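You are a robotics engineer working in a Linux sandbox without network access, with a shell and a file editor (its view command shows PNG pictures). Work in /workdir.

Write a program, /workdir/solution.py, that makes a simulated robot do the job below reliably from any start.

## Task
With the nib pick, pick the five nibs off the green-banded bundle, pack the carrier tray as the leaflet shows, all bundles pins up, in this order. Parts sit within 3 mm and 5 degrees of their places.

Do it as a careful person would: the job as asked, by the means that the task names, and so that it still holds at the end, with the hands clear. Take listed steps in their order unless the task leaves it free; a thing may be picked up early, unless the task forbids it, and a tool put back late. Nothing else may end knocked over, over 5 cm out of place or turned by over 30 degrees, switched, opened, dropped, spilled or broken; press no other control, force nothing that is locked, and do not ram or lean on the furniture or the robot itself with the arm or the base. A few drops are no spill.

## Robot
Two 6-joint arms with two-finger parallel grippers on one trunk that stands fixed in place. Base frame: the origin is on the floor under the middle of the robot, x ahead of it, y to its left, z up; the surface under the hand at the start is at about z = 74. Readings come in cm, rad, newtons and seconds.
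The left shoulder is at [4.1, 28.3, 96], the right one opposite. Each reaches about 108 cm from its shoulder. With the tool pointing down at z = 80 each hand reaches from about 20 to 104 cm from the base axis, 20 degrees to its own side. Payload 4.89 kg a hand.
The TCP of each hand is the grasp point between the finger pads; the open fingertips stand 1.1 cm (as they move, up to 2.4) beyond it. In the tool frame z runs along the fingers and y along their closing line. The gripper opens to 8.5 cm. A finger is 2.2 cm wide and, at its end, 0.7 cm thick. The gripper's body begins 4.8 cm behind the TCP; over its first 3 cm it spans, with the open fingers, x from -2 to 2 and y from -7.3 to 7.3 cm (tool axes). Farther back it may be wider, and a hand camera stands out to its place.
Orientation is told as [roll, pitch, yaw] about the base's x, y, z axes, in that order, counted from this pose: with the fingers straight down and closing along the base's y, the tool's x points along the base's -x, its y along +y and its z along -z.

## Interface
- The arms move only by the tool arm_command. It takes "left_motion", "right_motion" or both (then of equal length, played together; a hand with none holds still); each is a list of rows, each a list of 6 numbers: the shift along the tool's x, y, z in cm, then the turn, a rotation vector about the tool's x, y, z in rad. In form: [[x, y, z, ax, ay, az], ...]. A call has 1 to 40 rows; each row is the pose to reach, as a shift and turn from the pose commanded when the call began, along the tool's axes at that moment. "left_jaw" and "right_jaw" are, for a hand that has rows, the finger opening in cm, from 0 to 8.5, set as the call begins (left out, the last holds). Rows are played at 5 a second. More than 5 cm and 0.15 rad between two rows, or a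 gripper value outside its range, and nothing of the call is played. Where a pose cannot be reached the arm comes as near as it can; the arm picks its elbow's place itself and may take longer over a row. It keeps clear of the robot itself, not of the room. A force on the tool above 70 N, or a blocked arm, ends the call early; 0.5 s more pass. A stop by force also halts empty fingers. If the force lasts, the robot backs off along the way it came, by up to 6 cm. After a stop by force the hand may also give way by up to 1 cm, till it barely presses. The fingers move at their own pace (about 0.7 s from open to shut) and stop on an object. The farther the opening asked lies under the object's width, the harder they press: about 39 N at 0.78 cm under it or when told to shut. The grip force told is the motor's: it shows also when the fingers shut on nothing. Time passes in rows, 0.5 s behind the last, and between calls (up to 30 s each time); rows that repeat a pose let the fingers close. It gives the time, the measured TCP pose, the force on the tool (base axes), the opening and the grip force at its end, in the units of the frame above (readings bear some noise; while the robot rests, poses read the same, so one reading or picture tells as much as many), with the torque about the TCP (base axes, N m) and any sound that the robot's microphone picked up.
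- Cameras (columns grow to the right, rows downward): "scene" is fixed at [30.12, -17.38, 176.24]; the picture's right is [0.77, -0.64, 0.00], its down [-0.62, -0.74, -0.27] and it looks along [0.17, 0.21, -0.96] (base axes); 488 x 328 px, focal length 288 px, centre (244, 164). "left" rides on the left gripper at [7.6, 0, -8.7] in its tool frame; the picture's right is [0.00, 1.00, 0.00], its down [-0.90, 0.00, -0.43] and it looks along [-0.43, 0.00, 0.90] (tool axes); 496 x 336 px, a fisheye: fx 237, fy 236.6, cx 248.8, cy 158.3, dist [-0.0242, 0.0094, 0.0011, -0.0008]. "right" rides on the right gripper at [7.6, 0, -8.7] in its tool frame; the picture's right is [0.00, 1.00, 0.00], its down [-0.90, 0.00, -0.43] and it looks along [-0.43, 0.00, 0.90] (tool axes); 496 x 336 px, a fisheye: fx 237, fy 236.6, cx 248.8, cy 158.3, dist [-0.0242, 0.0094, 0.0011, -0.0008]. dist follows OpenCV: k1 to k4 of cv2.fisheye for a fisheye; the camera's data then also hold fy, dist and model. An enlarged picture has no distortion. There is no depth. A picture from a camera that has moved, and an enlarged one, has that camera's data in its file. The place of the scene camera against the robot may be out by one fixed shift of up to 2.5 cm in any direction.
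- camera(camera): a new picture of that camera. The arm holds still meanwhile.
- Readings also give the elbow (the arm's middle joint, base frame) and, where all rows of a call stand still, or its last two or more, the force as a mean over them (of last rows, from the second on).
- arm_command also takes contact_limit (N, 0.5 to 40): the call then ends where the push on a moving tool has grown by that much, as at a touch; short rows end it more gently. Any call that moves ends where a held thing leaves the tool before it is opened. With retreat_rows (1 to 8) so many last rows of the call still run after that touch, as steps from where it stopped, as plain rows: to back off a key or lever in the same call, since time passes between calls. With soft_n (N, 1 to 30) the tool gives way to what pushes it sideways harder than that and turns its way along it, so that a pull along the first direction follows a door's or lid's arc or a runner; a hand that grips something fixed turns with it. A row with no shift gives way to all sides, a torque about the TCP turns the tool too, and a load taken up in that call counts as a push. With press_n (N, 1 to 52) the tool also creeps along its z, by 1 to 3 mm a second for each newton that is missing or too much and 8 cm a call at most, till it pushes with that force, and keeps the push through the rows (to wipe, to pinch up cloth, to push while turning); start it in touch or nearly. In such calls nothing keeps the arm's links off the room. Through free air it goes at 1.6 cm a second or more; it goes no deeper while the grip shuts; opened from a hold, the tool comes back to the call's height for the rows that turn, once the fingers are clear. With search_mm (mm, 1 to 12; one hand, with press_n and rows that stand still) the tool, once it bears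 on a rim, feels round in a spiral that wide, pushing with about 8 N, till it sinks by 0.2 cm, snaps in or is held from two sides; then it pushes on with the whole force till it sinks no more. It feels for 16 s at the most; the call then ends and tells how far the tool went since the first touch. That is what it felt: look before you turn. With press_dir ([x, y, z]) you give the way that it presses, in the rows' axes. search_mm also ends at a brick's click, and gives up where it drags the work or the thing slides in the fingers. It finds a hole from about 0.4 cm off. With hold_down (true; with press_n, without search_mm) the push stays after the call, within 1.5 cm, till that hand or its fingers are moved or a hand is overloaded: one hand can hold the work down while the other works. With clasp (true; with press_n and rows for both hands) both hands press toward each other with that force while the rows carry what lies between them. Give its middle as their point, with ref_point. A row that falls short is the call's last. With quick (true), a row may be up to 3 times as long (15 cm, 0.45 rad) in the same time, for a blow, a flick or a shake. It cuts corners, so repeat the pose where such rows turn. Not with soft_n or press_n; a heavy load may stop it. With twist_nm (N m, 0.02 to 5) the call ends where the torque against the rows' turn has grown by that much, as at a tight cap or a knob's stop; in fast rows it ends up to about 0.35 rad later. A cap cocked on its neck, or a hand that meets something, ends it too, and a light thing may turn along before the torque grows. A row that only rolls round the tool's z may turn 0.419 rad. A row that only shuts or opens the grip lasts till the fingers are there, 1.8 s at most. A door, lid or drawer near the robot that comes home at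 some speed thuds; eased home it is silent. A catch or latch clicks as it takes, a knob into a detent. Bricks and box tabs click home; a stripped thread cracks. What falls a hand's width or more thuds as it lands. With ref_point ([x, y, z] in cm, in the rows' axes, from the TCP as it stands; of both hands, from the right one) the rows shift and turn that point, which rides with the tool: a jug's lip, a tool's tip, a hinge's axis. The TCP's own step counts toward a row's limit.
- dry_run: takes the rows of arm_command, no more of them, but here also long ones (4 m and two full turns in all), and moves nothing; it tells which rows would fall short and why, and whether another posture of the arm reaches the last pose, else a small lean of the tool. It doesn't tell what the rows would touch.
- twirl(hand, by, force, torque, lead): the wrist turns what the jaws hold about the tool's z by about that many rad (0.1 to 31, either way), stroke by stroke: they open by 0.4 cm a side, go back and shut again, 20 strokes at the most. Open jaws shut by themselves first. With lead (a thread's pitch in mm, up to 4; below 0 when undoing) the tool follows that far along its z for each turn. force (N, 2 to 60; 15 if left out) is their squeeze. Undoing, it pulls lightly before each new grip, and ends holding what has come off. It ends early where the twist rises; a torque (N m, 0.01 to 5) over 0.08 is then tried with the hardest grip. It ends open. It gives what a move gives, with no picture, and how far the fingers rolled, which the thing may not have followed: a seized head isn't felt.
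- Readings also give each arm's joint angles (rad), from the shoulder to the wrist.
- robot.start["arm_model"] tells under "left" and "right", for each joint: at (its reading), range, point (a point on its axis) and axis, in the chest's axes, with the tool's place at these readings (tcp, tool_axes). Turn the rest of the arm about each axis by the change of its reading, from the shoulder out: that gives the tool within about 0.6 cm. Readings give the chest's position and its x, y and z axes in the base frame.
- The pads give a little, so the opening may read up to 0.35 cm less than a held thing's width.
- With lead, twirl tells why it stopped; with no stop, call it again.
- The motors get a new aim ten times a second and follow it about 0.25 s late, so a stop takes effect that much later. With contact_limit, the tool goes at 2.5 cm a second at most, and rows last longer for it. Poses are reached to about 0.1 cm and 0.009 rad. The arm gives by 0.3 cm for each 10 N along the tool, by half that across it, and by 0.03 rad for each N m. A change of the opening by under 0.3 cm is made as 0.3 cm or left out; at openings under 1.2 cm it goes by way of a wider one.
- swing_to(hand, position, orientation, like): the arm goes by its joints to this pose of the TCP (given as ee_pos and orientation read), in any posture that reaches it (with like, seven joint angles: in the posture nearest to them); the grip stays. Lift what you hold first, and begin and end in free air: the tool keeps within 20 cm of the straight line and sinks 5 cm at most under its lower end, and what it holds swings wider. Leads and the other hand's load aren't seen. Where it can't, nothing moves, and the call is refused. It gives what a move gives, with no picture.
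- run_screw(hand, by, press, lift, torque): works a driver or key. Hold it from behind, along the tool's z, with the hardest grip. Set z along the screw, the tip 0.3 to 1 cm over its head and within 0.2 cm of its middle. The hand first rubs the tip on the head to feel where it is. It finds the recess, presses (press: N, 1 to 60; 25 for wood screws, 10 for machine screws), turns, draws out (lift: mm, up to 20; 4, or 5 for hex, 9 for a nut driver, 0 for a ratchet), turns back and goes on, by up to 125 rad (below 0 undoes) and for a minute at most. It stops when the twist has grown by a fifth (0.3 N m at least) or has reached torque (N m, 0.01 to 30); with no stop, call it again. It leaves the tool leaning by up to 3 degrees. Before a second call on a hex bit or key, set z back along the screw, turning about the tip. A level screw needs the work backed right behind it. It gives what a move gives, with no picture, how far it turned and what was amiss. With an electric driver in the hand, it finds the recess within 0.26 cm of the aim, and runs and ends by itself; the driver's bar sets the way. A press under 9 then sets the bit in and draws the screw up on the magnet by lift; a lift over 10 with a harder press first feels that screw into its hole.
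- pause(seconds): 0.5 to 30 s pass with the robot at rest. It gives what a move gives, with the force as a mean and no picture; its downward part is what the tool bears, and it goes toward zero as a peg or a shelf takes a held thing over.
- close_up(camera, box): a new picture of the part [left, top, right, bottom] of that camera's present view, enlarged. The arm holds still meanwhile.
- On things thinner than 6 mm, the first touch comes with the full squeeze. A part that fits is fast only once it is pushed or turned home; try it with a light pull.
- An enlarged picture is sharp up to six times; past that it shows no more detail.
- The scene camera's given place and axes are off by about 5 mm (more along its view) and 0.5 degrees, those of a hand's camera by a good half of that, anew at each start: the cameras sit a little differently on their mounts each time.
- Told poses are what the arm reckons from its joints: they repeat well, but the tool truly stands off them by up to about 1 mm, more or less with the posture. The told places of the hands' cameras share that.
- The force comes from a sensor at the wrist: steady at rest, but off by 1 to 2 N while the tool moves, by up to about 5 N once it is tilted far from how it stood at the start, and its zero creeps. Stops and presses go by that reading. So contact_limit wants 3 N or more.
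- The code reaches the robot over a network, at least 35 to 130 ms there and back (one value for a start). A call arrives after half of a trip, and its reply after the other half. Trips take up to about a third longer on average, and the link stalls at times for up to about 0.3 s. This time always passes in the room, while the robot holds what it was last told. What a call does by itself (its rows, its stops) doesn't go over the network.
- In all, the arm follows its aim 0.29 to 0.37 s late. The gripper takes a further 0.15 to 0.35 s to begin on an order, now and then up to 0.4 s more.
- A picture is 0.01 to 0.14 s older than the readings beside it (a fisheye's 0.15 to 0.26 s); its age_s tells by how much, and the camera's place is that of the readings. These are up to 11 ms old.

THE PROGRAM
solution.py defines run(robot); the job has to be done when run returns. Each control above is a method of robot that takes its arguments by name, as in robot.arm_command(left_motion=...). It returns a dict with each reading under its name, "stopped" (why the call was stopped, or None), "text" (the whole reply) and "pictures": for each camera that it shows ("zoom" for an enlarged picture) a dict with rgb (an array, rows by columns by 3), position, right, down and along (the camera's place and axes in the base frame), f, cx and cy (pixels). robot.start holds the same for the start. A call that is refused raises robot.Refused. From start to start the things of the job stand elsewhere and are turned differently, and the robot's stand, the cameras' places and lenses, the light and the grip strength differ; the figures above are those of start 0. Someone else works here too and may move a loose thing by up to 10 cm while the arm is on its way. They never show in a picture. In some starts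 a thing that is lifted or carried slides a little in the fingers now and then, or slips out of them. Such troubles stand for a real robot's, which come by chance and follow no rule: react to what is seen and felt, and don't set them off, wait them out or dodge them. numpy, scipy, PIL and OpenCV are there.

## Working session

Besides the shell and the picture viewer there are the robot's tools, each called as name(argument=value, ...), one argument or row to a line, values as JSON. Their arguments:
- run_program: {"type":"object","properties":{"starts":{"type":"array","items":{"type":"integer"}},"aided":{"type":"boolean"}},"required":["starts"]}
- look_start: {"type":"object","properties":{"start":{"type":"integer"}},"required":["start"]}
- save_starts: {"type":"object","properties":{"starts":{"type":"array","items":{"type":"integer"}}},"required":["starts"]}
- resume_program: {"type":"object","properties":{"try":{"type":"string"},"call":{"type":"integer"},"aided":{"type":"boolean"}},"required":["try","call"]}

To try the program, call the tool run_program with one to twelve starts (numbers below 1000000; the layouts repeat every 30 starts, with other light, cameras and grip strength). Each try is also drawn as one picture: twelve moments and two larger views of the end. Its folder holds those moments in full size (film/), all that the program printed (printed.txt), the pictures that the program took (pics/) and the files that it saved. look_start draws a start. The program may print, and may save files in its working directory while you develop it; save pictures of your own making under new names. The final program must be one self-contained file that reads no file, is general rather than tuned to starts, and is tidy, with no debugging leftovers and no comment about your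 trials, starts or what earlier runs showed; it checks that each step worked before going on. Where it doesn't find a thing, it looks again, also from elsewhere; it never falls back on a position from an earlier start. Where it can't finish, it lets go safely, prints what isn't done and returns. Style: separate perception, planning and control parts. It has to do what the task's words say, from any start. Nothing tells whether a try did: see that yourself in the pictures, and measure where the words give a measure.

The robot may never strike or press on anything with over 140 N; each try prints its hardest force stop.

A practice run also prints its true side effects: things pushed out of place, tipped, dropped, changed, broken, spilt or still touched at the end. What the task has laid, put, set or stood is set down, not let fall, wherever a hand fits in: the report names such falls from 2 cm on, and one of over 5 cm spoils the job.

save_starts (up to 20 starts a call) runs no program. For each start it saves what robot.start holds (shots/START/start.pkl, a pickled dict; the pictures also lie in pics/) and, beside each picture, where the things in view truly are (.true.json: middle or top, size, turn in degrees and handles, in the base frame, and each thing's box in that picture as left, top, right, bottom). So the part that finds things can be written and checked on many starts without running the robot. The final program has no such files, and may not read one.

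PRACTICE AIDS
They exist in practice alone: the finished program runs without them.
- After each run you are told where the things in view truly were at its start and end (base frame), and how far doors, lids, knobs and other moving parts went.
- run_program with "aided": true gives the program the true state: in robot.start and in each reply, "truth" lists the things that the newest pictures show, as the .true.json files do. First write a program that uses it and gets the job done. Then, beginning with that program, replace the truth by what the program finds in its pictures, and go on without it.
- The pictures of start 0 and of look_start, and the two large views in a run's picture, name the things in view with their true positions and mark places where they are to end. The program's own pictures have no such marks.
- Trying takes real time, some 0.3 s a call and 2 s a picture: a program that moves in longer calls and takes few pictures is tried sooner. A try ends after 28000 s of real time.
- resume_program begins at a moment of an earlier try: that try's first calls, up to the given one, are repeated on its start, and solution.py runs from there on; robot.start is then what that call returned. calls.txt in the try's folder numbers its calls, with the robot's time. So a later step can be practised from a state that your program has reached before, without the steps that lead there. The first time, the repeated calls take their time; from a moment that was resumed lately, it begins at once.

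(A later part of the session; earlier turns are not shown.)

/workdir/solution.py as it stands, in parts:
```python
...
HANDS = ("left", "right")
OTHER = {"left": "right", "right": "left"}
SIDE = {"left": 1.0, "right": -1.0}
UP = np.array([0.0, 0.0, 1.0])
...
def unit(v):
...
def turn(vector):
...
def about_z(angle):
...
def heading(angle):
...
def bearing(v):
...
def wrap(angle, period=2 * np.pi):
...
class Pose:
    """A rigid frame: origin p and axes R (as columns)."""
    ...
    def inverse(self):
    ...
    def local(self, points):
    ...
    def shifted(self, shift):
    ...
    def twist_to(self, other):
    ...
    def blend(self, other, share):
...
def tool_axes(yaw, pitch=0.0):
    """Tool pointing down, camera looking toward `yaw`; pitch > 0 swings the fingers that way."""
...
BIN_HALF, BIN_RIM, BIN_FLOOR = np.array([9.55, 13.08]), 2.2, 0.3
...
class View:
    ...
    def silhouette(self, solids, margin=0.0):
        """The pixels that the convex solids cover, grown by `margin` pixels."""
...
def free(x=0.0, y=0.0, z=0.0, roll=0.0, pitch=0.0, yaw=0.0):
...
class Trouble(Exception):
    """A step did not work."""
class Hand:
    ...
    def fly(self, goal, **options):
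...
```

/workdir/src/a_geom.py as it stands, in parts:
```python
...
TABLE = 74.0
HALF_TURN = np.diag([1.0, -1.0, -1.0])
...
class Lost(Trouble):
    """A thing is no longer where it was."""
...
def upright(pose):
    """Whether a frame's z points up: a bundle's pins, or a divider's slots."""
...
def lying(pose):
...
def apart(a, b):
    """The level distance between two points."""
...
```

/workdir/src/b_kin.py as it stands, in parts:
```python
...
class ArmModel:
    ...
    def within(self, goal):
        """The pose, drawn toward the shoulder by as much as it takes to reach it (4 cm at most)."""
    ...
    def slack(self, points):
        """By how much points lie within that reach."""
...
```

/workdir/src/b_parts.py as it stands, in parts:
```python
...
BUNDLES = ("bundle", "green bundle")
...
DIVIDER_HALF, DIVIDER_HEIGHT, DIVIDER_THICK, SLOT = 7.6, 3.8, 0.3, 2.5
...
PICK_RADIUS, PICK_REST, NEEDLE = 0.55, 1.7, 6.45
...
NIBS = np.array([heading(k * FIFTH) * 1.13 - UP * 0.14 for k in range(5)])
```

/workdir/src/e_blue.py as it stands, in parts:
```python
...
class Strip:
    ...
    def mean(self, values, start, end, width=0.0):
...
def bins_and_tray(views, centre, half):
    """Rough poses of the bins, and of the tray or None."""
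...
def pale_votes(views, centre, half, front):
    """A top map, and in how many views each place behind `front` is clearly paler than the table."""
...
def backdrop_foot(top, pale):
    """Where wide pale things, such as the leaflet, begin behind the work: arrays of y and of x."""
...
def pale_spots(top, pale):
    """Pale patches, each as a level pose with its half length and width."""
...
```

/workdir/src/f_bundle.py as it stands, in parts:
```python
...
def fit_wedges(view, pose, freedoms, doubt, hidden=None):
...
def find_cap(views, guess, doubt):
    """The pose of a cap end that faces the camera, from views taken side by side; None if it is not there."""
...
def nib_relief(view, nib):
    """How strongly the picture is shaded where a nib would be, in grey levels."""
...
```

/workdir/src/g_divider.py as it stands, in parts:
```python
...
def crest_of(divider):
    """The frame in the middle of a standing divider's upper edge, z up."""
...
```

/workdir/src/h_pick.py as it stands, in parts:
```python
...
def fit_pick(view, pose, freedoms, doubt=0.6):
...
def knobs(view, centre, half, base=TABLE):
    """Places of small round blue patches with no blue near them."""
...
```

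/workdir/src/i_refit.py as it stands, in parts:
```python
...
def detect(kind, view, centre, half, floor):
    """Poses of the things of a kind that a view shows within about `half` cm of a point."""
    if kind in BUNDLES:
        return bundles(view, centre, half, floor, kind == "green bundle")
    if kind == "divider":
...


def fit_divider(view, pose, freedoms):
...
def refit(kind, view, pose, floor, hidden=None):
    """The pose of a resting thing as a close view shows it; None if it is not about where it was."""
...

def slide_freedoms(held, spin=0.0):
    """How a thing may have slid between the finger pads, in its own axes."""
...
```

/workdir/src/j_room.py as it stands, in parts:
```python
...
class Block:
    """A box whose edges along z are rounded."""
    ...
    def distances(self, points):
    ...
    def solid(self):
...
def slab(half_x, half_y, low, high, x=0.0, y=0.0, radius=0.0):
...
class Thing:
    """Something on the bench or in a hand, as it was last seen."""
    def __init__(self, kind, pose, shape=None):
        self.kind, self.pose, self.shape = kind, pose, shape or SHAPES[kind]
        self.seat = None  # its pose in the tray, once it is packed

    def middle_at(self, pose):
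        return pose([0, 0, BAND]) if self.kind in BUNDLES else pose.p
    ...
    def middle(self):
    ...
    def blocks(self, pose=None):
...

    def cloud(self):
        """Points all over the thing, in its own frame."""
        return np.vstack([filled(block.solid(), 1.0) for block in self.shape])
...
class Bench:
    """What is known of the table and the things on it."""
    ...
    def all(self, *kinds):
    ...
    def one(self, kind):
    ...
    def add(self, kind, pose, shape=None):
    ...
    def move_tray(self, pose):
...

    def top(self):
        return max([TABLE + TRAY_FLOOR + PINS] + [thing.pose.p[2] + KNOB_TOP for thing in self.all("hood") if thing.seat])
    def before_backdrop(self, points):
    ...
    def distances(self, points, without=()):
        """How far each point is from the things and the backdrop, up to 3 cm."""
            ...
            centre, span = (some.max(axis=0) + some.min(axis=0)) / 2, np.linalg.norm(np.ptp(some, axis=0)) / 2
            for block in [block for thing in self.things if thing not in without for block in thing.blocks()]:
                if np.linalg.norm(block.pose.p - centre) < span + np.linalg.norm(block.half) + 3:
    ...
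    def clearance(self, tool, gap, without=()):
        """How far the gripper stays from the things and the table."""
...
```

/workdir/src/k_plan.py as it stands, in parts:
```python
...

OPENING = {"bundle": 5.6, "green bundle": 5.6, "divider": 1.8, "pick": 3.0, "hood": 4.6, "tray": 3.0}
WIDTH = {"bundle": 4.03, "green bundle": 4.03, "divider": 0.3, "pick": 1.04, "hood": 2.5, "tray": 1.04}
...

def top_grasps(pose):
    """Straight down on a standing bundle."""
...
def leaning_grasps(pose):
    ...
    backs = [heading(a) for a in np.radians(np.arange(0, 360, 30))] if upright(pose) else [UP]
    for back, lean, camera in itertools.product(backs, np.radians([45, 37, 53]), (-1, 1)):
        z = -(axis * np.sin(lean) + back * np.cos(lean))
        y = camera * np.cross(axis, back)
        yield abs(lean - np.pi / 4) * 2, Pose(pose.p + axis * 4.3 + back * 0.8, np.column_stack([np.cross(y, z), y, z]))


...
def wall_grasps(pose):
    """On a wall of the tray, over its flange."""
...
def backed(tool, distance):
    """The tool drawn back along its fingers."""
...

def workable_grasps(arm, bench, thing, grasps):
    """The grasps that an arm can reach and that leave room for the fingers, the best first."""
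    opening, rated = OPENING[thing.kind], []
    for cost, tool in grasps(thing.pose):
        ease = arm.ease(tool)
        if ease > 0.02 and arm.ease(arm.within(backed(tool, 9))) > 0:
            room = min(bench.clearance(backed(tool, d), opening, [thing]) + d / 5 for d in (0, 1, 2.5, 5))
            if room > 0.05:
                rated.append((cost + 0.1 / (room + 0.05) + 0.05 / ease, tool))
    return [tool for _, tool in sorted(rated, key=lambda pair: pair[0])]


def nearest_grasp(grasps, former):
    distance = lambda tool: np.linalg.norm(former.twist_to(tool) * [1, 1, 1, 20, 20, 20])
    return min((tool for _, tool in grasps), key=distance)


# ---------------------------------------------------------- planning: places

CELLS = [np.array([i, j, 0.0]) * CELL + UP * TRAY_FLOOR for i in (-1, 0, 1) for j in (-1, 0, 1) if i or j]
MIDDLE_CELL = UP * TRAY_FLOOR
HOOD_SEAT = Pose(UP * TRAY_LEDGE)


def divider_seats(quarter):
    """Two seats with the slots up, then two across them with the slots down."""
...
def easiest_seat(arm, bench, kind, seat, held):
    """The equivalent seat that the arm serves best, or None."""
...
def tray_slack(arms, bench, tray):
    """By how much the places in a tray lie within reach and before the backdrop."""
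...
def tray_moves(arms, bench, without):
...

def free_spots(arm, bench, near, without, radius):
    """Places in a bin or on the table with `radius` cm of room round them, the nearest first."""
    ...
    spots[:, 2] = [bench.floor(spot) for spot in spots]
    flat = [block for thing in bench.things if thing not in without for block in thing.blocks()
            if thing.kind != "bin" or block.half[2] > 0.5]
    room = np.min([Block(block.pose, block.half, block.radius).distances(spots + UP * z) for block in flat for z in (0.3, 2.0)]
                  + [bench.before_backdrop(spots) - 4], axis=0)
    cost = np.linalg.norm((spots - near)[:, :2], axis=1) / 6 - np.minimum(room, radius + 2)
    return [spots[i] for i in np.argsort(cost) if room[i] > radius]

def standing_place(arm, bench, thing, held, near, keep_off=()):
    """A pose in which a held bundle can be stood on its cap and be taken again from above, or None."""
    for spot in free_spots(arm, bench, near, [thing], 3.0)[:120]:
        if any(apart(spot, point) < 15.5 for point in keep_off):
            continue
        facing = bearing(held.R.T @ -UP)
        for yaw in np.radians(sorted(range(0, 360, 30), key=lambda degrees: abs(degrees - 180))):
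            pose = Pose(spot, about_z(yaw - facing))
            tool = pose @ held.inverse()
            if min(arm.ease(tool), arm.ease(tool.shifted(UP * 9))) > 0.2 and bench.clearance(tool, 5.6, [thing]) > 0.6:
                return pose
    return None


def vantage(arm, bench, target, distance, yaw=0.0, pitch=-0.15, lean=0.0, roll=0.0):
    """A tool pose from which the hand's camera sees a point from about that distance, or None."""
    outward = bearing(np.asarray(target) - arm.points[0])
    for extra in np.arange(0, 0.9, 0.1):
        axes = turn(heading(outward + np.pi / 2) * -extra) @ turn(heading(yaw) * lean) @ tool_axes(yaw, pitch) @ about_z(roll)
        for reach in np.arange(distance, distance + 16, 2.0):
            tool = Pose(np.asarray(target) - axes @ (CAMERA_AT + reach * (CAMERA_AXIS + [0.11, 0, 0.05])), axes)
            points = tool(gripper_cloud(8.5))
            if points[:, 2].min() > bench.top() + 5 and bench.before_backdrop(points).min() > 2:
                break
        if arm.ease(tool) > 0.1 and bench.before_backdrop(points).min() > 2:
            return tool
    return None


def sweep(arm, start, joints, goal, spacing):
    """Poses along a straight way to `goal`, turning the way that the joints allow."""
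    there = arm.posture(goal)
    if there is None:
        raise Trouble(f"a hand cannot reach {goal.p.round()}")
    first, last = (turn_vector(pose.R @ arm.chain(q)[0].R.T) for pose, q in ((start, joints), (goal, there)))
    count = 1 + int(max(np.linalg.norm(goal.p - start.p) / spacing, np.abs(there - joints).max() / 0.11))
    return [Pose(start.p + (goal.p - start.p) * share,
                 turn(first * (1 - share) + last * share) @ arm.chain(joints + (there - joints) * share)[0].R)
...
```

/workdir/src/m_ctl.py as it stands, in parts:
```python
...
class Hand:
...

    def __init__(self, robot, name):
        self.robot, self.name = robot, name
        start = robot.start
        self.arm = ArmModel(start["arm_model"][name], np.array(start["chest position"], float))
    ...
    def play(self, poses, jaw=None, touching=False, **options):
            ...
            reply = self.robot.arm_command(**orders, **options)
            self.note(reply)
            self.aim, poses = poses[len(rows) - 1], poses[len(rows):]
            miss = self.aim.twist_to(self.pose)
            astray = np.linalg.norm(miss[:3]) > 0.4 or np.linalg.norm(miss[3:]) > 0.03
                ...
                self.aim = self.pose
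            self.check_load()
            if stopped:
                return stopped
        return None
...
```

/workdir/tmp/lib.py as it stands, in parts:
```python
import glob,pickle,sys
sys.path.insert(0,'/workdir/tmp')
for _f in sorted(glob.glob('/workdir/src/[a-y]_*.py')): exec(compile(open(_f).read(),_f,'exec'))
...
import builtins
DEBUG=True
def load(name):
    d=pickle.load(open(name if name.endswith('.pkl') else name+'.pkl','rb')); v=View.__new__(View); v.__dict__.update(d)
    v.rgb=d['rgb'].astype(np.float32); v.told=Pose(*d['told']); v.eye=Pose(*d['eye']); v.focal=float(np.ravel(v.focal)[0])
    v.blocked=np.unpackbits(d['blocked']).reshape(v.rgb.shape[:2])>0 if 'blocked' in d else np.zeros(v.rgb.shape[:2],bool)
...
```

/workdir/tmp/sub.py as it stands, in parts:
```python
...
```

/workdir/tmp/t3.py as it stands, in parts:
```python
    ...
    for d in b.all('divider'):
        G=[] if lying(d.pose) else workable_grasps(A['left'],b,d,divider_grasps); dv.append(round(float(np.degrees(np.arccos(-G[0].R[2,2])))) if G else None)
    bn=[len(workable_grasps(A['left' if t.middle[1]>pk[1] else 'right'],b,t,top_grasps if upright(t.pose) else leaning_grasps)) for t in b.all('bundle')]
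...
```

```bash
cd /workdir && python3 - <<'E'
import sys; sys.path.insert(0,'tmp')
from sub import *
between('i_refit.py','def slide_freedoms',None,'''def slide_freedoms(tool, pose, spin=0.004):
    """How a thing may have slid between the finger pads, in its own axes."""
    held, twists = tool.inverse() @ pose, free(x=0.2, y=0.05, z=0.2, roll=0.004, pitch=0.04)
    rows = np.hstack([(twists[:, :3] + np.cross(twists[:, 3:], held.p)) @ held.R, twists[:, 3:] @ held.R])
    return np.vstack([rows, free(yaw=spin)])


def refit_held(kind, view, held):
    """The pose in the tool frame of a thing in the fingers; None if the view does not show it there."""
    tool, pose = view.tool, view.tool @ held
    if kind in BUNDLES:
        pose, share = fit_wedges(view, pose, slide_freedoms(tool, pose, 0.1), 0.3)
    elif kind == "divider":
        pose, share = fit_divider(view, pose, slide_freedoms(tool, crest_of(pose)))
    elif kind == "pick":
        pose, share = fit_pick(view, pose, slide_freedoms(tool, pose))
    else:
        pose, share = fit_hood(view, pose, slide_freedoms(tool, pose, 0.03))
    log("refit_held", kind, round(share, 2))
    return tool.inverse() @ pose if share > 0.4 else None
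''')

# ---- room
sub('j_room.py','''        self.seat = None  # its pose in the tray, once it is packed
''','''        self.seat = None  # its pose in the tray, once it is packed
        self.lost = False
''')
sub('j_room.py','''    def cloud(self):
        """Points all over the thing, in its own frame."""''','''    def solids(self):
        return [block.solid() for block in self.blocks()]

    def cloud(self):
        """Points all over the thing, in its own frame."""''')
sub('j_room.py','''    def top(self):''','''    def in_container(self, points):
        """Which points lie over a bin or the tray."""
        return np.any([np.all(np.abs(thing.pose.local(points)[..., :2]) < (BIN_HALF if thing.kind == "bin" else 8.4), axis=-1)
                       for thing in self.all("bin", "tray") if not thing.lost], axis=0)

    def middle_line(self):
        return np.mean([thing.pose.p[1] for thing in self.all("bin")])

    def register(self, kind, pose, count):
        """Takes note of a thing that was seen: a known one, a lost one, or a new one of `count` in all."""
        seen = Thing(kind, pose)
        kin = self.all(*(BUNDLES if kind in BUNDLES else [kind]))
        twins = [thing for thing in kin if not thing.lost and np.linalg.norm(thing.middle - seen.middle) < 2.0]
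        lost = [thing for thing in self.all(kind) if thing.lost and (kind != "divider" or thing.suits(pose))]
        if twins or self.before_backdrop(seen.middle) < 0 or seen.middle[0] < self.front - 3:
            return
        if lost:
            thing = min(lost, key=lambda thing: apart(thing.middle, seen.middle))
            thing.pose, thing.lost = pose, False
        elif len(self.all(kind)) < count:
            self.things.append(seen)

    def top(self):''')
sub('j_room.py',''' if thing.lost and (kind != "divider" or thing.suits(pose))]''',''' if thing.lost]''')
sub('j_room.py','''for thing in self.things if thing not in without for block in thing.blocks()]:''','''for thing in self.things if thing not in without and not thing.lost for block in thing.blocks()]:''')

# ---- plan
between('k_plan.py','OPENING =','def top_grasps','''OPENINGS = {"bundle": (5.6, 4.9), "green bundle": (5.6, 4.9), "divider": (1.8,), "pick": (3.0,), "hood": (4.6,), "tray": (3.0,)}
WIDTH = {"bundle": 4.03, "green bundle": 4.03, "divider": 0.3, "pick": 1.04, "hood": 2.5, "tray": 1.04}
CELL_OPENING = 4.8
TOP_GRIP = 6.53
STAND_OFF = 6.0


''')
sub('k_plan.py','''    for back, lean, camera in itertools.product(backs, np.radians([45, 37, 53]), (-1, 1)):
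        z = -(axis * np.sin(lean) + back * np.cos(lean))
        y = camera * np.cross(axis, back)
        yield abs(lean - np.pi / 4) * 2, Pose(pose.p + axis * 4.3 + back * 0.8, np.column_stack([np.cross(y, z), y, z]))
''','''    for back, lean, along, camera in itertools.product(backs, np.radians([45, 37, 53, 29]), (4.3, 3.6), (-1, 1)):
        z = -(axis * np.sin(lean) + back * np.cos(lean))
        y = camera * np.cross(axis, back)
        axes = np.column_stack([np.cross(y, z), y, z])
        yield abs(lean - np.pi / 4) * 2 + (4.3 - along) / 2 - axes[2, 0] / 4, Pose(pose.p + axis * along + back * 0.8, axes)
''')
between('k_plan.py','def workable_grasps','def nearest_grasp','''def workable_grasps(arm, bench, thing, grasps):
    """The grasps that an arm can reach and that leave room for the fingers, each with its opening, the best first."""
    rated = []
    for cost, tool in grasps(thing.pose):
        ease = min(arm.ease(tool), arm.ease(backed(tool, 2.5)))
        if ease < 0.02 or arm.ease(arm.within(backed(tool, STAND_OFF))) < 0:
            continue
        for narrower, opening in enumerate((CELL_OPENING,) if thing.seat and thing.kind in BUNDLES else OPENINGS[thing.kind]):
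            room = min(bench.clearance(backed(tool, d), opening, [thing]) + d / 5 for d in (0, 1, 2.5, STAND_OFF))
            if room > 0.05:
                rated.append((cost + 0.1 / (room + 0.05) + 0.05 / ease + 0.2 * narrower, tool, opening))
    return [grasp[1:] for grasp in sorted(rated, key=lambda grasp: grasp[0])]


def centred(kind, held):
    """A thing's pose in the tool frame once the closing fingers have lined it up."""
    for axis in {"divider": (0, 2), "pick": (0,), "tray": ()}.get(kind, (2,)):
        line = held.R[:, axis]
        held = Pose(held.p, turn(np.cross(line, unit(line * [1, 0, 1]))) @ held.R)
    return Pose(held.p * [1, kind == "tray", 1], held.R)


''')
sub('k_plan.py','''    flat = [block for thing in bench.things if thing not in without for block in thing.blocks()
            if thing.kind != "bin" or block.half[2] > 0.5]
    room = np.min([Block(block.pose, block.half, block.radius).distances(spots + UP * z) for block in flat for z in (0.3, 2.0)]
                  + [bench.before_backdrop(spots) - 4], axis=0)
''','''    blocks = [block for thing in bench.things if thing not in without for block in thing.blocks()]
    room = np.min([block.distances(spots + UP * z) for block in blocks for z in (0.3, 2.0)] + [bench.before_backdrop(spots) - 4], axis=0)
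''')
between('k_plan.py','def standing_place','def vantage','''def standing_place(arm, bench, thing, held, near, keep_off=()):
    """A free pose in which a held bundle, divider or hood can be stood and be taken again from above, or None."""
    level = thing.kind in BUNDLES or upright(thing.pose)
    base = Pose(UP * DIVIDER_HEIGHT / 2 * (thing.kind == "divider"), np.eye(3) if level else HALF_TURN)
    facing, body = bearing(base.R @ held.R.T @ [-0.3, 0, -1]), base(thing.cloud())
    for spot in free_spots(arm, bench, near, [thing], 9.0 if thing.kind == "hood" else 3.0)[:150]:
        if any(apart(spot, point) < 15.5 for point in keep_off):
            continue
        for yaw in np.radians(sorted(range(0, 360, 30), key=lambda degrees: abs(degrees - 180))):
            place = Pose(spot, about_z(yaw - facing))
            tool = place @ base @ held.inverse()
            if (min(arm.ease(tool), arm.ease(tool.shifted(UP * 9))) > 0.2 and bench.distances(place(body), [thing]).min() > 0.7
                    and bench.clearance(tool, OPENINGS[thing.kind][0], [thing]) > 0.6):
                return place @ base
    return None


# The green bundle is held with its cap toward the right hand, whose needle comes up at it from the side.

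CAP_NORMAL = np.array([0.0, -0.966, 0.259])
PICKING_AXES = tool_axes(-np.pi / 2, -np.pi / 3)


def showing_pose(bench, held):
    """The pose in which the held green bundle shows its cap, over the free strip between the bins."""
    back = np.cross(CAP_NORMAL, [1.0, 0, 0])
    frame = Pose([bench.front + 11, bench.middle_line() + 3, bench.top() + 6.5],
                 np.column_stack([back, np.cross(back, CAP_NORMAL), -CAP_NORMAL]))
    return frame @ Pose(R=about_z(-bearing(held.R.T @ -UP)))


def needle_at(point, held):
    """The tool pose that puts the held pick's needle at a point."""
    return Pose(point - PICKING_AXES @ held([NEEDLE, 0, 0]), PICKING_AXES)


''')

# ---- hand
sub('m_ctl.py','''    def __init__(self, robot, name):
        self.robot, self.name = robot, name
''','''    def __init__(self, robot, name, bench):
        self.robot, self.name, self.bench, self.partner = robot, name, bench, None
''')
sub('m_ctl.py','''            self.note(reply)
            self.aim, poses''','''            self.note(reply)
            self.partner.note(reply)
            self.aim, poses''')
sub('m_ctl.py','''            self.check_load()
            if stopped:''','''            self.check_load()
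            self.partner.check_load()
            if stopped:''')
sub('m_ctl.py','''    def cloud(self):''','''    def fly(self, goal, jaw=None):
        way = way_over(self.arm, self.bench, self.aim, self.joints, goal, self.cloud())
        stopped = self.follow(way, step=3.0 if self.load else self.ROW_CM, jaw=jaw)
        if stopped:
            raise Trouble(f"the {self.name} hand was stopped on its way: {stopped}")

    def park(self):
        spot = Pose([42, 43 * SIDE[self.name], 108], tool_axes(0))
        if apart(self.pose.p, spot.p) > 1:
            self.fly(spot)

    def travel(self, goal, jaw=None):
        """Goes over everything to a pose, with the other hand out of the way unless that holds something."""
        if not self.partner.load:
            self.partner.park()
        self.fly(goal, jaw)

    def creep(self, goal, limit, step=0.5):
        """Moves slowly toward a pose; tells whether a push of `limit` N stopped it."""
        return bool(self.move(goal, step=step, contact_limit=limit, touching=True))

    def lower(self, goal, limit):
        """Lowers the load till it bears on something; tells how far above `goal` that is."""
        self.creep(goal.shifted(UP * 0.5), limit) or self.creep(goal.shifted(-UP * 0.8), limit, step=0.1)
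        return self.pose.p[2] - goal.p[2]

    def grip(self, thing):
        self.set_jaw(0.0)
        log("gap", self.gap)
        if abs(self.gap - WIDTH[thing.kind]) > min(0.45, 0.75 * WIDTH[thing.kind]):
            self.let_go(OPENINGS[thing.kind][0])
            raise Lost(thing, f"the fingers did not close on the {thing.kind}")
        self.load, self.held = thing, centred(thing.kind, self.pose.inverse() @ thing.pose)

    def let_go(self, opening):
        """Opens the fingers and draws them back."""
        self.load = None
        self.set_jaw(opening)
        self.move(backed(self.aim, 2.5), step=1.0, rest=0, touching=True)
        self.move(self.arm.within(backed(self.aim, STAND_OFF - 2.5)), step=2.0, touching=True)

    def cloud(self):''')
E
cat > src/n_scout.py <<'E'


# ----------------------------------------------------------- control: looking

class Scout:
    """Looks for things with the hands' cameras and keeps the bench up to date."""

    CENTRE, HALF = np.array([75.0, 0.0]), np.array([45.0, 65.0])
    COUNTS = {"tray": 1, "bundle": 8, "green bundle": 1, "pick": 1, "divider": 4, "hood": 1}
    SPOT_SIZES = {"bundle": (3.0, 2.1), "green bundle": (3.0, 2.1), "pick": (5.5, 1.4), "divider": (8.5, 7.0)}
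    CALIBRATION = [{}, {"roll": 1.5}, {"roll": -1.5}, {"lean": 0.5}, {"lean": -0.5}]

    def __init__(self, hands, bench):
        self.hands, self.bench = hands, bench
        self.panoramas, self.spots, self.overviews = [], [], 0

    def survey(self):
        self.overview()
        for hand in self.hands.values():
            self.find("tray")
            if not hand.correction.any():
                self.calibrate(hand)
        for kind in ("hood", "pick", "bundle", "green bundle", "divider"):
            self.find(kind)
        self.add_fixtures()

    def overview(self):
        """Wide pictures from high up: they show the bins, the backdrop, and pale spots worth a closer look."""
        bench, shift = self.bench, (0, 5, -5)[self.overviews % 3]
        self.panoramas, self.overviews = [], self.overviews + 1
        for hand in self.hands.values():
            for x in (56, 78):
                hand.travel(Pose([x + shift, 22 * SIDE[hand.name] + shift, 114], tool_axes(0)), jaw=8.5)
                self.panoramas.append(hand.panorama())
        bins, self.rough_tray = bins_and_tray(self.panoramas, self.CENTRE, self.HALF)
        if not bench.all("bin"):
            if len(bins) < 2:
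                raise Trouble("the two bins are not in sight")
            for pose in bins:
                bench.add("bin", pose)
            bench.front = min(pose.p[0] for pose in bins) - BIN_HALF[0] - 1
        top, votes = pale_votes(self.panoramas, self.CENTRE, self.HALF, bench.front)
        bench.backdrop = backdrop_foot(top, (votes > 0) & (top.points[..., 0] > bench.front + 32))
        self.spots = pale_spots(top, (votes > 1) & ~bench.in_container(top.points) & (bench.before_backdrop(top.points) > 0.5))

    def calibrate(self, hand):
        """Finds how the hand's camera sits, from views of the tray."""
        tray = self.bench.one("tray")
        yaw, views = bearing(tray.pose.p - hand.arm.points[0]), []
        stations = [(np.zeros(3), options) for options in self.CALIBRATION]
        for shift, options in stations + [(heading(yaw + np.pi / 2) * side * 9, {}) for side in (-1, 1)]:
            tool = vantage(hand.arm, self.bench, tray.pose.p + shift, 29, yaw, 0.0, **options)
            if tool:
                hand.travel(tool, jaw=8.5)
                views.append(hand.zoom(tray.pose.p, 28))
        correction, pose, errors = calibrate(views, tray.pose, hand.correction)
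        log("calibrated", hand.name, correction, pose.p, errors)
        if np.sum(errors < 0.06) < max(4, len(views) - 1):
            raise Lost(tray, "the views of the tray do not agree")
        hand.correction = correction
        self.bench.move_tray(pose)

    def add_fixtures(self):
        """The pick's rest and the dividers' rack, which lie under what they carry."""
        bench = self.bench
        bench.add("rest", Pose([*bench.one("pick").pose.p[:2], TABLE], bench.one("pick").pose.R))
        under = lambda spot: sum(np.all(np.abs(spot[0].local(thing.middle)[:2]) < spot[1]) for thing in bench.all("divider"))
        if self.spots and under(max(self.spots, key=under)):
            pose, half = max(self.spots, key=under)
            bench.add("rack", pose, [slab(*half, 0, 1.6)])

    def hand_for(self, point):
        """The empty hand that reaches a point best; one that is already out is preferred."""
        merit = lambda hand: hand.arm.slack(point) + 6 * (hand.pose.p[0] > 43) - 1000 * bool(hand.load)
        return max(self.hands.values(), key=merit)

    def look(self, point, width=30, lean=0.0, hand=None):
        """A picture of a place from above, or None where no hand gets there."""
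        hand = hand or self.hand_for(point)
        tool = vantage(hand.arm, self.bench, point, 0.93 * width, lean=lean)
        if tool is None:
            return None
        hand.travel(tool, jaw=8.5)
        return hand.zoom(point, width)

    def likely_places(self, kind):
        bench = self.bench
        if kind == "tray":
            return [self.rough_tray.p] if self.rough_tray else []
        if kind == "hood":
            seen = [pose.p for view in self.panoramas for pose in knobs(view, self.CENTRE, self.HALF)
                    if bench.before_backdrop(pose.p) > 3 and not bench.in_container(pose.p)]
            return sorted(seen, key=lambda point: -sum(apart(point, other) < 4 for other in seen) + abs(point[1]) / 100)[:4]
        unlike = lambda spot: np.abs(np.sort(spot[1])[::-1] - self.SPOT_SIZES[kind]).sum() + abs(spot[0].p[1]) / 30
        containers = [thing.pose.p for thing in bench.all("bin")] if kind == "bundle" else []
        return containers + [pose.p for pose, _ in sorted(self.spots, key=unlike)[:3]]

    def places(self, kind, last_seen):
        """Where to look, and with what sideways lean: likely places first, then the whole bench."""
        if last_seen:
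            yield from ((point, lean) for lean in (0.0, 0.3) for point in last_seen)
            self.overview()
        likely = self.likely_places(kind)
        if kind == "divider" and likely:
            yield from ((likely[0] + [dx, 0, 0], 0.0) for dx in (0, 8, -8))
        yield from ((point, lean) for lean in (0.0, 0.3, -0.3) for point in likely)
        for y, x in itertools.product((0, 18, -18, 36, -36), (10, 26, 42)):
            yield np.array([self.bench.front + x, self.bench.middle_line() + y, TABLE]), 0.0

    def find(self, kind):
        """Looks till every thing of a kind is accounted for."""
        bench, count = self.bench, self.COUNTS[kind]
        complete = lambda: sum(not thing.lost for thing in bench.all(kind)) >= count
        if complete():
            return
        for point, lean in self.places(kind, [thing.middle for thing in bench.all(kind) if thing.lost]):
            point = np.array([max(point[0], bench.front + 5), point[1], TABLE + 2])
            view = self.look(point, 24 if kind in ("pick", "green bundle") else 30, lean)
            for pose in detect(kind, view, point, 12, bench.floor) if view else []:
                bench.register(kind, pose, count)
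            log("looked for", kind, point, lean, [thing.middle for thing in bench.all(kind) if not thing.lost])
            if complete():
                return
        raise Trouble(f"a {kind} cannot be found")

    def screens(self, view, thing):
        """The pixels in which loads and packed things may hide a thing."""
        loads = [hand.load for hand in self.hands.values() if hand.load]
        others = [other for other in self.bench.things if other is not thing and other.kind != "hood"
                  and (other in loads or other.seat and other.kind in BUNDLES)]
        return view.silhouette([solid for other in others for solid in other.solids()], 3)

    def confirm(self, view, thing):
        """Updates a resting thing from a close view."""
        pose = refit(thing.kind, view, thing.pose, self.bench.floor, self.screens(view, thing))
        if pose is None:
            raise Lost(thing, f"the {thing.kind} is not where it was")
        log_change(thing, pose)
        if thing.kind == "tray":
            self.bench.move_tray(pose)
        else:
            thing.pose = pose

    def confirm_load(self, hand, view):
        """Updates how a thing sits in the fingers."""
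        held = refit_held(hand.load.kind, view, hand.held)
        if held is None:
            raise Trouble(f"the {hand.load.kind} does not show where it should be in the {hand.name} hand")
        log_change(hand.load, view.tool @ held)
        hand.held, hand.load.pose = held, view.tool @ held
E
cat > src/p_job.py <<'E'


# ----------------------------------------------------------- control: the job

class Job:
    """The steps of the task, each checked, and tried again where it failed."""

    ATTEMPTS = 6
    TOLERANCE = 0.25
    HOVER = {"bundle": 8.0, "green bundle": 8.0, "divider": 5.0, "hood": 5.0}
    PUSH = {"divider": 8.0}

    def __init__(self, robot):
        self.bench = Bench()
        self.hands = {name: Hand(robot, name, self.bench) for name in HANDS}
        for name, hand in self.hands.items():
            hand.partner = self.hands[OTHER[name]]
        self.arms = {name: hand.arm for name, hand in self.hands.items()}
        self.scout = Scout(self.hands, self.bench)
        self.nibs_off, self.quarter = False, 0

    def steps(self):
        return ([("look over the bench", self.scout.survey), ("pick the nibs off the green bundle", self.pick_nibs)]
                + [(f"fit divider {index + 1}", functools.partial(self.pack_divider, index)) for index in range(4)]
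                + [("put the green bundle in the middle", self.pack_green), ("pack the eight other bundles", self.pack_bundles),
                   ("fit the hood", self.fit_hood)])

    def run(self):
        steps = self.steps()
        while steps and self.persist(*steps[0]):
            steps.pop(0)
        self.withdraw()
        print("Not done: " + "; ".join(name for name, _ in steps) if steps else "The job is done.")

    def persist(self, name, step):
        """Tries a step till it works; each new try begins with empty hands and everything found again."""
        log("STEP", name)
        failures, packed = 0, self.packed()
        while failures < self.ATTEMPTS:
            try:
                self.restore_order()
                step()
                return True
            except Trouble as trouble:
                print(f"Could not yet {name}: {trouble}.")
                log_trace()
                if isinstance(trouble, Lost):
                    trouble.thing.lost, trouble.thing.seat = True, None
                failures = 1 if self.packed() > packed else failures + 1
                packed = max(packed, self.packed())
        return False

    def packed(self):
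        return sum(bool(thing.seat) for thing in self.bench.things)

    def restore_order(self):
        for hand in reversed(self.hands.values()):
            if hand.load:
                self.put_down(hand)
        for thing in list(self.bench.things):
            if thing.lost:
                self.scout.find(thing.kind)

    def withdraw(self):
        for hand in reversed(self.hands.values()):
            for action in (lambda: hand.load and self.put_down(hand), lambda: hand.load or hand.park()):
                try:
                    action()
                except Trouble as trouble:
                    print(f"While withdrawing the {hand.name} hand: {trouble}.")

    # Taking and putting

    def take(self, hand, thing, grasps):
        """Grips a thing after a close look at it, and lifts it."""
        options = workable_grasps(hand.arm, self.bench, thing, grasps)
        if not options:
            raise Lost(thing, f"the {hand.name} hand has no way to grasp the {thing.kind}")
        tool, opening = options[0]
        log("take", thing.kind, thing.middle, tool.p, tool.R[:, 2], opening)
        hand.travel(hand.arm.within(backed(tool, STAND_OFF)), jaw=opening)
        self.scout.confirm(hand.zoom(thing.middle, 11 if thing.kind in BUNDLES else 26), thing)
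        tool = nearest_grasp(grasps(thing.pose), tool)
        hand.move(hand.arm.within(backed(tool, STAND_OFF - 0.5)), rest=0)
        if hand.creep(tool, 7):
            hand.move(hand.arm.within(backed(tool, STAND_OFF)), step=2.0, touching=True)
            raise Lost(thing, f"the fingers met something on their way to the {thing.kind}")
        hand.grip(thing)
        hand.move(hand.aim.shifted(UP * (0.4 if thing.kind == "tray" else 2.5)), step=0.8, rest=0, touching=True)

    def set_down(self, hand, pose):
        """Sets the load down at a pose on the bench."""
        thing, tool = hand.load, pose @ hand.held.inverse()
        hand.travel(hand.arm.within(tool.shifted(UP * 3)))
        height = hand.lower(tool, 4)
        log("set down", thing.kind, pose.p, round(height, 2))
        if height > 1.2:
            hand.shift(UP * 3, touching=True)
            raise Trouble(f"something is in the way of setting the {thing.kind} down")
        hand.let_go(OPENINGS[thing.kind][0])
        thing.pose = Pose([*thing.pose.p[:2], pose.p[2]], pose.R)

    def put_down(self, hand, keep_off=()):
        """Frees a hand: the pick goes on its rest, anything else is stood where there is room."""
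        thing = hand.load
        if thing.kind == "tray":
            hand.lower(hand.aim.shifted(UP * (TABLE - thing.pose.p[2])), 4)
            hand.let_go(OPENINGS["tray"][0])
            return self.bench.move_tray(Pose([*thing.pose.p[:2], TABLE], about_z(thing.pose.yaw)))
        if thing.kind == "pick":
            pose = self.bench.one("rest").pose.shifted(UP * PICK_REST)
        else:
            pose = standing_place(hand.arm, self.bench, thing, hand.held, thing.middle, keep_off)
        if pose is None:
            raise Trouble(f"there is no room to stand the {thing.kind}")
        self.set_down(hand, pose)

    def seat(self, hand, seat):
        """Lowers the load into its seat in the tray, lets go, and checks how it sits."""
        thing, tray = hand.load, self.bench.one("tray")
        for _ in range(3):
            option = self.hover(hand, seat)
            tool = tray.pose @ option @ hand.held.inverse()
            height = hand.lower(tool, self.PUSH.get(thing.kind, 4))
            log("lowered", thing.kind, round(height, 2), hand.force)
            if height < 0.3:
                break
            hand.move(hand.arm.within(tool.shifted(UP * self.HOVER[thing.kind])), step=1.0, touching=True)
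        else:
            raise Trouble(f"the {thing.kind} does not go into its place")
        hand.let_go(CELL_OPENING if thing.kind in BUNDLES else OPENINGS[thing.kind][0])
        thing.seat, thing.pose = option, tray.pose @ option
        hand.move(hand.arm.within(hand.aim.shifted(UP * 3)), jaw=8.5)
        self.scout.confirm(hand.zoom(tray.pose.p + UP * 3, 26), tray)
        self.scout.confirm(hand.zoom(thing.middle, 11 if thing.kind in BUNDLES else 26), thing)
        log("misfit", thing.kind, self.misfit(thing))

    def misfit(self, thing):
        return apart(thing.pose.p, self.bench.one("tray").pose(thing.seat.p))

    def hover(self, hand, seat):
        """Brings the load over its seat, by what the hand's camera shows of both; gives the seat as it will be taken."""
        thing, tray = hand.load, self.bench.one("tray")
        option = easiest_seat(hand.arm, self.bench, thing.kind, seat, hand.held)
        if option is None:
            raise Trouble(f"the {hand.name} hand cannot reach the place of the {thing.kind}")
        over = lambda: hand.arm.within(tray.pose @ option.shifted(UP * self.HOVER[thing.kind]) @ hand.held.inverse())
        hand.travel(over())
        for _ in range(3):
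            self.scout.confirm_load(hand, hand.zoom(thing.middle, 9 if thing.kind in BUNDLES else 24))
            self.scout.confirm(hand.zoom(tray.pose.p + UP * 3, 26), tray)
            change = apart(hand.aim.p, over().p)
            hand.move(over(), step=1.0)
            if change < 0.5:
                break
        return option

    # The nibs

    def pick_nibs(self):
        left, right = self.hands["left"], self.hands["right"]
        green, pick = self.bench.one("green bundle"), self.bench.one("pick")
        if self.nibs_off:
            return
        self.take(left, green, leaning_grasps)
        showing = showing_pose(self.bench, left.held) @ left.held.inverse()
        left.travel(showing.shifted([0, 14, 0]))
        self.take(right, pick, pick_grasps)
        cap = showing @ left.held @ Pose(R=HALF_TURN)
        right.travel(needle_at(cap([0, 0, 6]), right.held))
        left.move(showing, step=2.0)
        try:
            self.clear_cap(right, cap)
            self.nibs_off = True
        finally:
            right.shift(CAP_NORMAL * 4, touching=True)
            left.shift([0, 14, 0], touching=True)
        self.scout.confirm_load(right, right.zoom(pick.middle, 14))
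        self.put_down(right)
        goal = next(self.tray_goals([green]), None)
        tray = self.bench.one("tray").pose
        self.put_down(left, [tray.blend(goal, share).p for share in (0.5, 1.0)] if goal else ())

    def clear_cap(self, hand, cap):
        """Scrapes at the nibs till the pictures show none."""
        tries = np.zeros(len(NIBS), int)
        while tries.max() <= 5:
            views = []
            for side in (-1, 1):
                hand.move(needle_at(cap.p + CAP_NORMAL * 2 + [3 * side, 0, -1.5], hand.held), step=2.0)
                views.append(hand.zoom(cap.p, 6.5))
            cap = find_cap(views, cap, 1.0)
            if cap is None:
                raise Trouble("the cap of the green bundle does not show")
            reliefs = np.array([np.mean([nib_relief(view, nib) for view in views]) for nib in cap(NIBS)])
            log("cap", cap.p, "reliefs", reliefs)
            present = np.flatnonzero(reliefs > 2.5)
            if not len(present):
                return
            index = present[tries[present].argmin()]
            self.scout.confirm_load(hand, hand.zoom(hand.load.middle, 14))
            self.scrape(hand, cap(NIBS[index]), cap.R[:, 2], tries[index])
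            tries[index] += 1
        raise Trouble("a nib does not come off")

    def scrape(self, hand, nib, normal, attempt):
        """Feels for the floor of the recess beside a nib, then draws the needle through the nib."""
        across = unit(np.cross(UP, normal))
        way = across * (-1) ** attempt
        nib = nib + np.cross(normal, across) * (0, 0, 0.08, -0.08, 0.15, -0.15)[attempt]
        at = lambda aside, out: needle_at(nib + way * aside + normal * out, hand.held)
        hand.follow([at(-0.33, 1.2), at(-0.33, 0.5)], step=1.0, rest=4)
        resting = hand.partner.force
        for out in np.arange(0.15, -0.6, -0.05):
            hand.play([at(-0.33, out)] * 3, touching=True)
            if (resting - hand.partner.force) @ normal > 1.0:
                break
        log("floor at", round(out, 2), hand.partner.force - resting)
        hand.move(at(0.35, out), step=0.08, touching=True)
        log("swept", hand.partner.force - resting)
        hand.move(at(0.3, 1.2), step=0.5, rest=0, touching=True)

    # Packing

    def tray_goals(self, without):
        """Where the tray may be slid to, if its places are not all in reach."""
        if tray_slack(self.arms, self.bench, self.bench.one("tray").pose) < 0:
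            yield from tray_moves(self.arms, self.bench, without)

    def bring_tray(self):
        bench, tray = self.bench, self.bench.one("tray")
        for goal in itertools.islice(self.tray_goals([]), 8):
            for hand in self.hands.values():
                grasps = functools.partial(sliding_grasps, hand.arm, bench, goal)
                if workable_grasps(hand.arm, bench, tray, grasps):
                    log("tray goal", goal.p, np.degrees(wrap(goal.yaw - tray.pose.yaw)))
                    self.take(hand, tray, grasps)
                    hand.move(goal.shifted(UP * 0.4) @ hand.held.inverse(), step=1.0, contact_limit=12, touching=True)
                    self.put_down(hand)
                    return self.scout.confirm(self.scout.look(tray.pose.p, hand=hand), tray)

    def pack_divider(self, index):
        hand, seat = self.hands["left"], divider_seats(self.quarter)[index]
        loose = [thing for thing in self.bench.all("divider") if not thing.seat]
        if len(loose) < 4 - index:
            return
        self.bring_tray()
        fitting = [thing for thing in loose if not lying(thing.pose) and upright(thing.pose) == upright(seat)]
        if not fitting:
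            raise Trouble("no divider stands the right way up")
        self.take(hand, max(fitting, key=lambda thing: hand.arm.slack(thing.middle)), divider_grasps)
        self.seat(hand, seat)

    def pack_bundle(self, hand, thing, cell):
        if not upright(thing.pose):
            self.take(hand, thing, leaning_grasps)
            self.put_down(hand)
        self.take(hand, thing, top_grasps)
        self.seat(hand, Pose(cell))

    def pack_green(self):
        green = self.bench.one("green bundle")
        if not green.seat:
            self.pack_bundle(self.scout.hand_for(green.middle), green, MIDDLE_CELL)

    def pack_bundles(self):
        bench, tray = self.bench, self.bench.one("tray")
        while loose := [thing for thing in bench.all("bundle") if not thing.seat]:
            thing = min(loose, key=lambda thing: (thing.middle[1] < bench.middle_line(), not upright(thing.pose)))
            hand = self.scout.hand_for(thing.middle)
            cells = [cell for cell in CELLS if not any(other.seat and apart(other.seat.p, cell) < 1 for other in bench.all("bundle"))]
            cell = max(cells, key=lambda cell: hand.arm.slack(tray.pose(cell)) - hand.partner.arm.slack(tray.pose(cell)))
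            self.pack_bundle(hand, thing, cell)

    def fit_hood(self):
        hood = self.bench.one("hood")
        if not hood.seat:
            hand = self.scout.hand_for(hood.middle)
            self.take(hand, hood, knob_grasps)
            self.seat(hand, HOOD_SEAT)


def run(robot):
    Job(robot).run()
E
python3 - <<'E'
import sys; sys.path.insert(0,'/workdir/tmp')
from sub import *
sub('k_plan.py','''def free_spots(''','''def sliding_grasps(arm, bench, goal, pose):
    """The grasps on the tray's wall that also serve where it is slid to."""
    for (cost, tool), (_, there) in zip(wall_grasps(pose), wall_grasps(goal)):
        if arm.ease(there) > 0.1 and bench.clearance(there, OPENINGS["tray"][0], [bench.one("tray")]) > 0.3:
            yield cost, tool


def free_spots(''')
E
cat > tmp/debug_head.py <<'E'


# debugging aids
import pickle, traceback, time, os
np.set_printoptions(precision=3, suppress=True, linewidth=170)
STATE = dict(t=0, calls=0, views=0, truth=[])
NAMES = {"bundle": "picked tube bundle", "green bundle": "green-banded bundle", "divider": "slotted divider", "pick": "nib pick", "hood": "dust hood", "tray": "carrier tray"}
def log(*a): print(f"[{STATE['t']:.0f}s c{STATE['calls']} v{STATE['views']}]", *a)
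def log_trace():
    tb = traceback.extract_tb(__import__("sys").exc_info()[2]); log("  at", " > ".join(f"{f.name}:{f.lineno}" for f in tb))
def log_reply(hand, reply, stopped, miss):
    STATE['t'] = reply['t']; STATE['calls'] += 1
    extra = [l for l in reply['text'].split('\n') if l and not l.startswith(('left_', 'right_', 'chest', 't:'))]
    if stopped or (extra and any(k in ' '.join(extra).lower() for k in ('sound', 'thud', 'click'))):
        log("   reply", hand.name, stopped, miss[:3], hand.force, hand.gap, ' | '.join(extra)[:260] if stopped == 'fell short' or not stopped else [e for e in extra if 'ound' in e])
def log_view(hand, v):
    STATE['calls'] += 1; STATE['views'] += 1
    d = dict(v.__dict__); d['rgb'] = cv2.imencode('.png', v.rgb.astype(np.uint8))[1]
    for k in ('told', 'eye', 'tool'): d[k] = (d[k].p, d[k].R)
    d['blocked'] = np.packbits(v.blocked); d['gap'] = hand.gap
    d['truth'] = STATE['truth'] = hand.robot.last.get('truth') or []
    d['things'] = [(t.kind, t.pose.p, t.pose.R, t.lost, t.seat is not None, t is hand.load) for t in hand.bench.things]
    d['held'] = (hand.held.p, hand.held.R) if hand.load else None
    pickle.dump(d, open(f"v{STATE['views']:03d}.pkl", 'wb'))
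def log_change(thing, pose):
    tw = thing.pose.twist_to(pose); mid = pose([0, 0, 3.39]) if thing.kind in BUNDLES else pose.p
    T = [t for t in STATE['truth'] if t['name'] == NAMES[thing.kind]]; s = ''
    if T:
        t = min(T, key=lambda t: np.linalg.norm(np.array(t['centre']) - mid))
        s = f"vs truth {(mid - t['centre']).round(2)} yaw {np.degrees(pose.yaw):.1f}/{t['yaw']} tilt {np.degrees(np.arccos(min(1, abs(pose.R[2, 2])))):.1f}/{t.get('tilt')}"
    log("  seen", thing.kind, mid.round(2), "change", (pose.p - thing.pose.p).round(2), np.degrees(tw[3:]).round(1), s)
class Spy:
    def __init__(self, robot): self._r, self.last = robot, {}
    def __getattr__(self, n):
        a = getattr(self._r, n)
        if n in ('close_up', 'camera'):
            def f(**k):
                self.last = a(**k); return self.last
            return f
        return a
_run = run
def run(robot):
    t0 = time.time(); _run(Spy(robot)); log("real", round(time.time() - t0), "cpu", round(time.process_time()))
E
cat > build.sh <<'E'
#!/bin/sh
# build.sh debug [extra.py] | final
cd /workdir
if [ "$1" = final ]; then cat src/[a-y]_*.py | grep -vE '^\s*log(_[a-z]+)?\(' > solution.py
else cat src/[a-y]_*.py tmp/debug_head.py $2 > solution.py; fi
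python3 -c "import ast;ast.parse(open('solution.py').read())" && wc -l solution.py
E
chmod +x build.sh; ./build.sh debug
python3 - <<'E'
import sys; sys.path.insert(0,'/workdir/tmp')
from sub import *
sub('tmp/lib.py',"    v.rgb=d['rgb'].astype(np.float32);","    v.rgb=(cv2.imdecode(d['rgb'],1) if d['rgb'].ndim<3 else d['rgb']).astype(np.float32);")
sub('tmp/lib.py',"DEBUG=True\n","DEBUG=True\ndef log(*a): print(*a)\n")
sub('tmp/t3.py',"np.arccos(-G[0].R[2,2])","np.arccos(min(1,-G[0][0].R[2,2]))",0)
E
python3 -m pyflakes solution.py 2>/dev/null | head; python3 tmp/t3.py
```

```text
2115 solution.py
89.5
0 [16, 1] 5.0  [0, 0, 0, 0] [2, 26, 13, 32, 26, 14, 14, 26] 0 4.9
1 [32, 1] 0.5  [0, 0, 0, 0] [2, 26, 13, 32, 26, 14, 14, 26] 0 4.9
2 [32, 1] -7.2 ([-9.0, 1.5], -15, [28, 37]) [0, 0, 0, 12] [1, 26, 13, 32, 26, 14, 14, 26] 11 6.7
3 [32, 1] -1.5 ([-3.0, 0.0], 0, [45, 61]) [0, 0, 0, 0] [3, 26, 15, 24, 26, 18, 16, 26] 0 6.7
4 [32, 1] 6.4  [0, 0, 0, 0] [2, 26, 11, 32, 26, 14, 16, 26] 0 5.0
5 [32, 1] -10.2 ([-9.0, -4.5], -15, [40, 19]) [0, 0, 0, 0] [3, 26, 14, 32, 26, 14, 14, 26] 0 6.4
6 [16, 1] -1.2 ([-3.0, 0.0], 0, [49, 41]) [0, 15, 0, 5] [2, 26, 11, 26, 26, 14, 14, 26] 11 5.7
7 [32, 1] 0.2  [0, 0, 0, 0] [3, 26, 15, 32, 26, 14, 14, 26] 0 4.5
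8 [16, 1] -9.1 ([-9.0, 4.5], 0, [25, 34]) [0, 0, 0, 0] [3, 26, 15, 32, 26, 16, 16, 26] 0 7.0
9 [32, 1] 0.2  [0, 0, 0, 0] [5, 26, 13, 32, 26, 14, 14, 26] 0 4.9
10 [12, 1] -9.9 ([-9.0, -6.0], 0, [39, 31]) [0, 0, 0, 0] [3, 26, 15, 32, 26, 14, 18, 26] 11 5.7
11 [32, 1] 5.3  [0, 0, 0, 0] [2, 26, 16, 32, 26, 14, 14, 26] 0 4.5
12 [16, 1] -0.5 ([-1.5, 0.0], 0, [63, 50]) [0, 0, 5, 0] [2, 26, 16, 24, 26, 14, 16, 26] 0 7.1
13 [32, 1] -6.9 ([-9.0, 0.0], 0, [34, 27]) [0, 0, 0, 2] [1, 26, 15, 32, 26, 16, 16, 26] 11 6.2
14 [32, 1] -7.0 ([-7.5, -3.0], 0, [56, 29]) [0, 0, 0, 0] [3, 26, 15, 28, 26, 14, 14, 26] 0 6.0
15 [32, 1] -2.8 ([0.0, 0.0], -15, [44, 66]) [None, 0, 0, 0] [2, 26, 13, 32, 26, 16, 14, 26] 0 6.3
16 [32, 1] -4.2 ([-4.5, -3.0], 0, [38, 40]) [0, 0, 0, 0] [5, 26, 17, 32, 26, 14, 18, 26] 0 5.6
17 [32, 1] -8.9 ([-9.0, 7.5], 15, [24, 40]) [0, 0, 0, 12] [2, 26, 14, 32, 26, 18, 18, 26] 11 5.2
18 [32, 1] -2.3 ([-3.0, 1.5], 0, [41, 49]) [0, 0, 0, 0] [3, 26, 16, 24, 26, 14, 14, 26] 0 7.4
19 [28, 1] -15.5 None [0, 14, 0, 2] [1, 26, 15, 32, 26, 14, 18, 26] 11 5.7
20 [32, 1] -6.1 ([-6.0, 4.5], 0, [36, 69]) [0, 0, 0, 0] [3, 26, 12, 32, 26, 14, 16, 26] 0 6.5
21 [32, 1] 1.7  [0, 0, 0, 0] [1, 26, 13, 32, 26, 14, 14, 26] 0 5.0
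22 [32, 1] 3.0  [0, 0, 0, 0] [1, 26, 14, 32, 26, 13, 18, 26] 0 4.3
23 [32, 1] 7.9  [0, 0, 0, 0] [5, 26, 14, 24, 26, 16, 14, 26] 0 5.0
24 [32, 1] 3.2  [0, 0, 0, 0] [3, 26, 15, 32, 26, 18, 14, 26] 0 5.6
25 [32, 1] 2.6  [0, 0, 0, 0] [1, 26, 13, 24, 26, 14, 16, 26] 0 4.8
26 [32, 1] -10.5 ([-10.5, -4.5], 28, [33, 22]) [0, 0, 0, 2] [3, 26, 17, 32, 26, 14, 18, 26] 11 6.0
27 [17, 1] -0.8 ([-1.5, 1.5], 0, [49, 60]) [0, 0, 0, 0] [1, 26, 15, 16, 26, 14, 18, 26] 0 7.9
28 [32, 1] -4.0 ([-4.5, -3.0], 0, [43, 39]) [0, 0, 0, 0] [3, 26, 15, 32, 26, 14, 16, 26] 0 6.7
29 [32, 1] 10.1  [0, 0, 0, 0] [3, 26, 16, 32, 26, 8, 18, 26] 0 5.2
```

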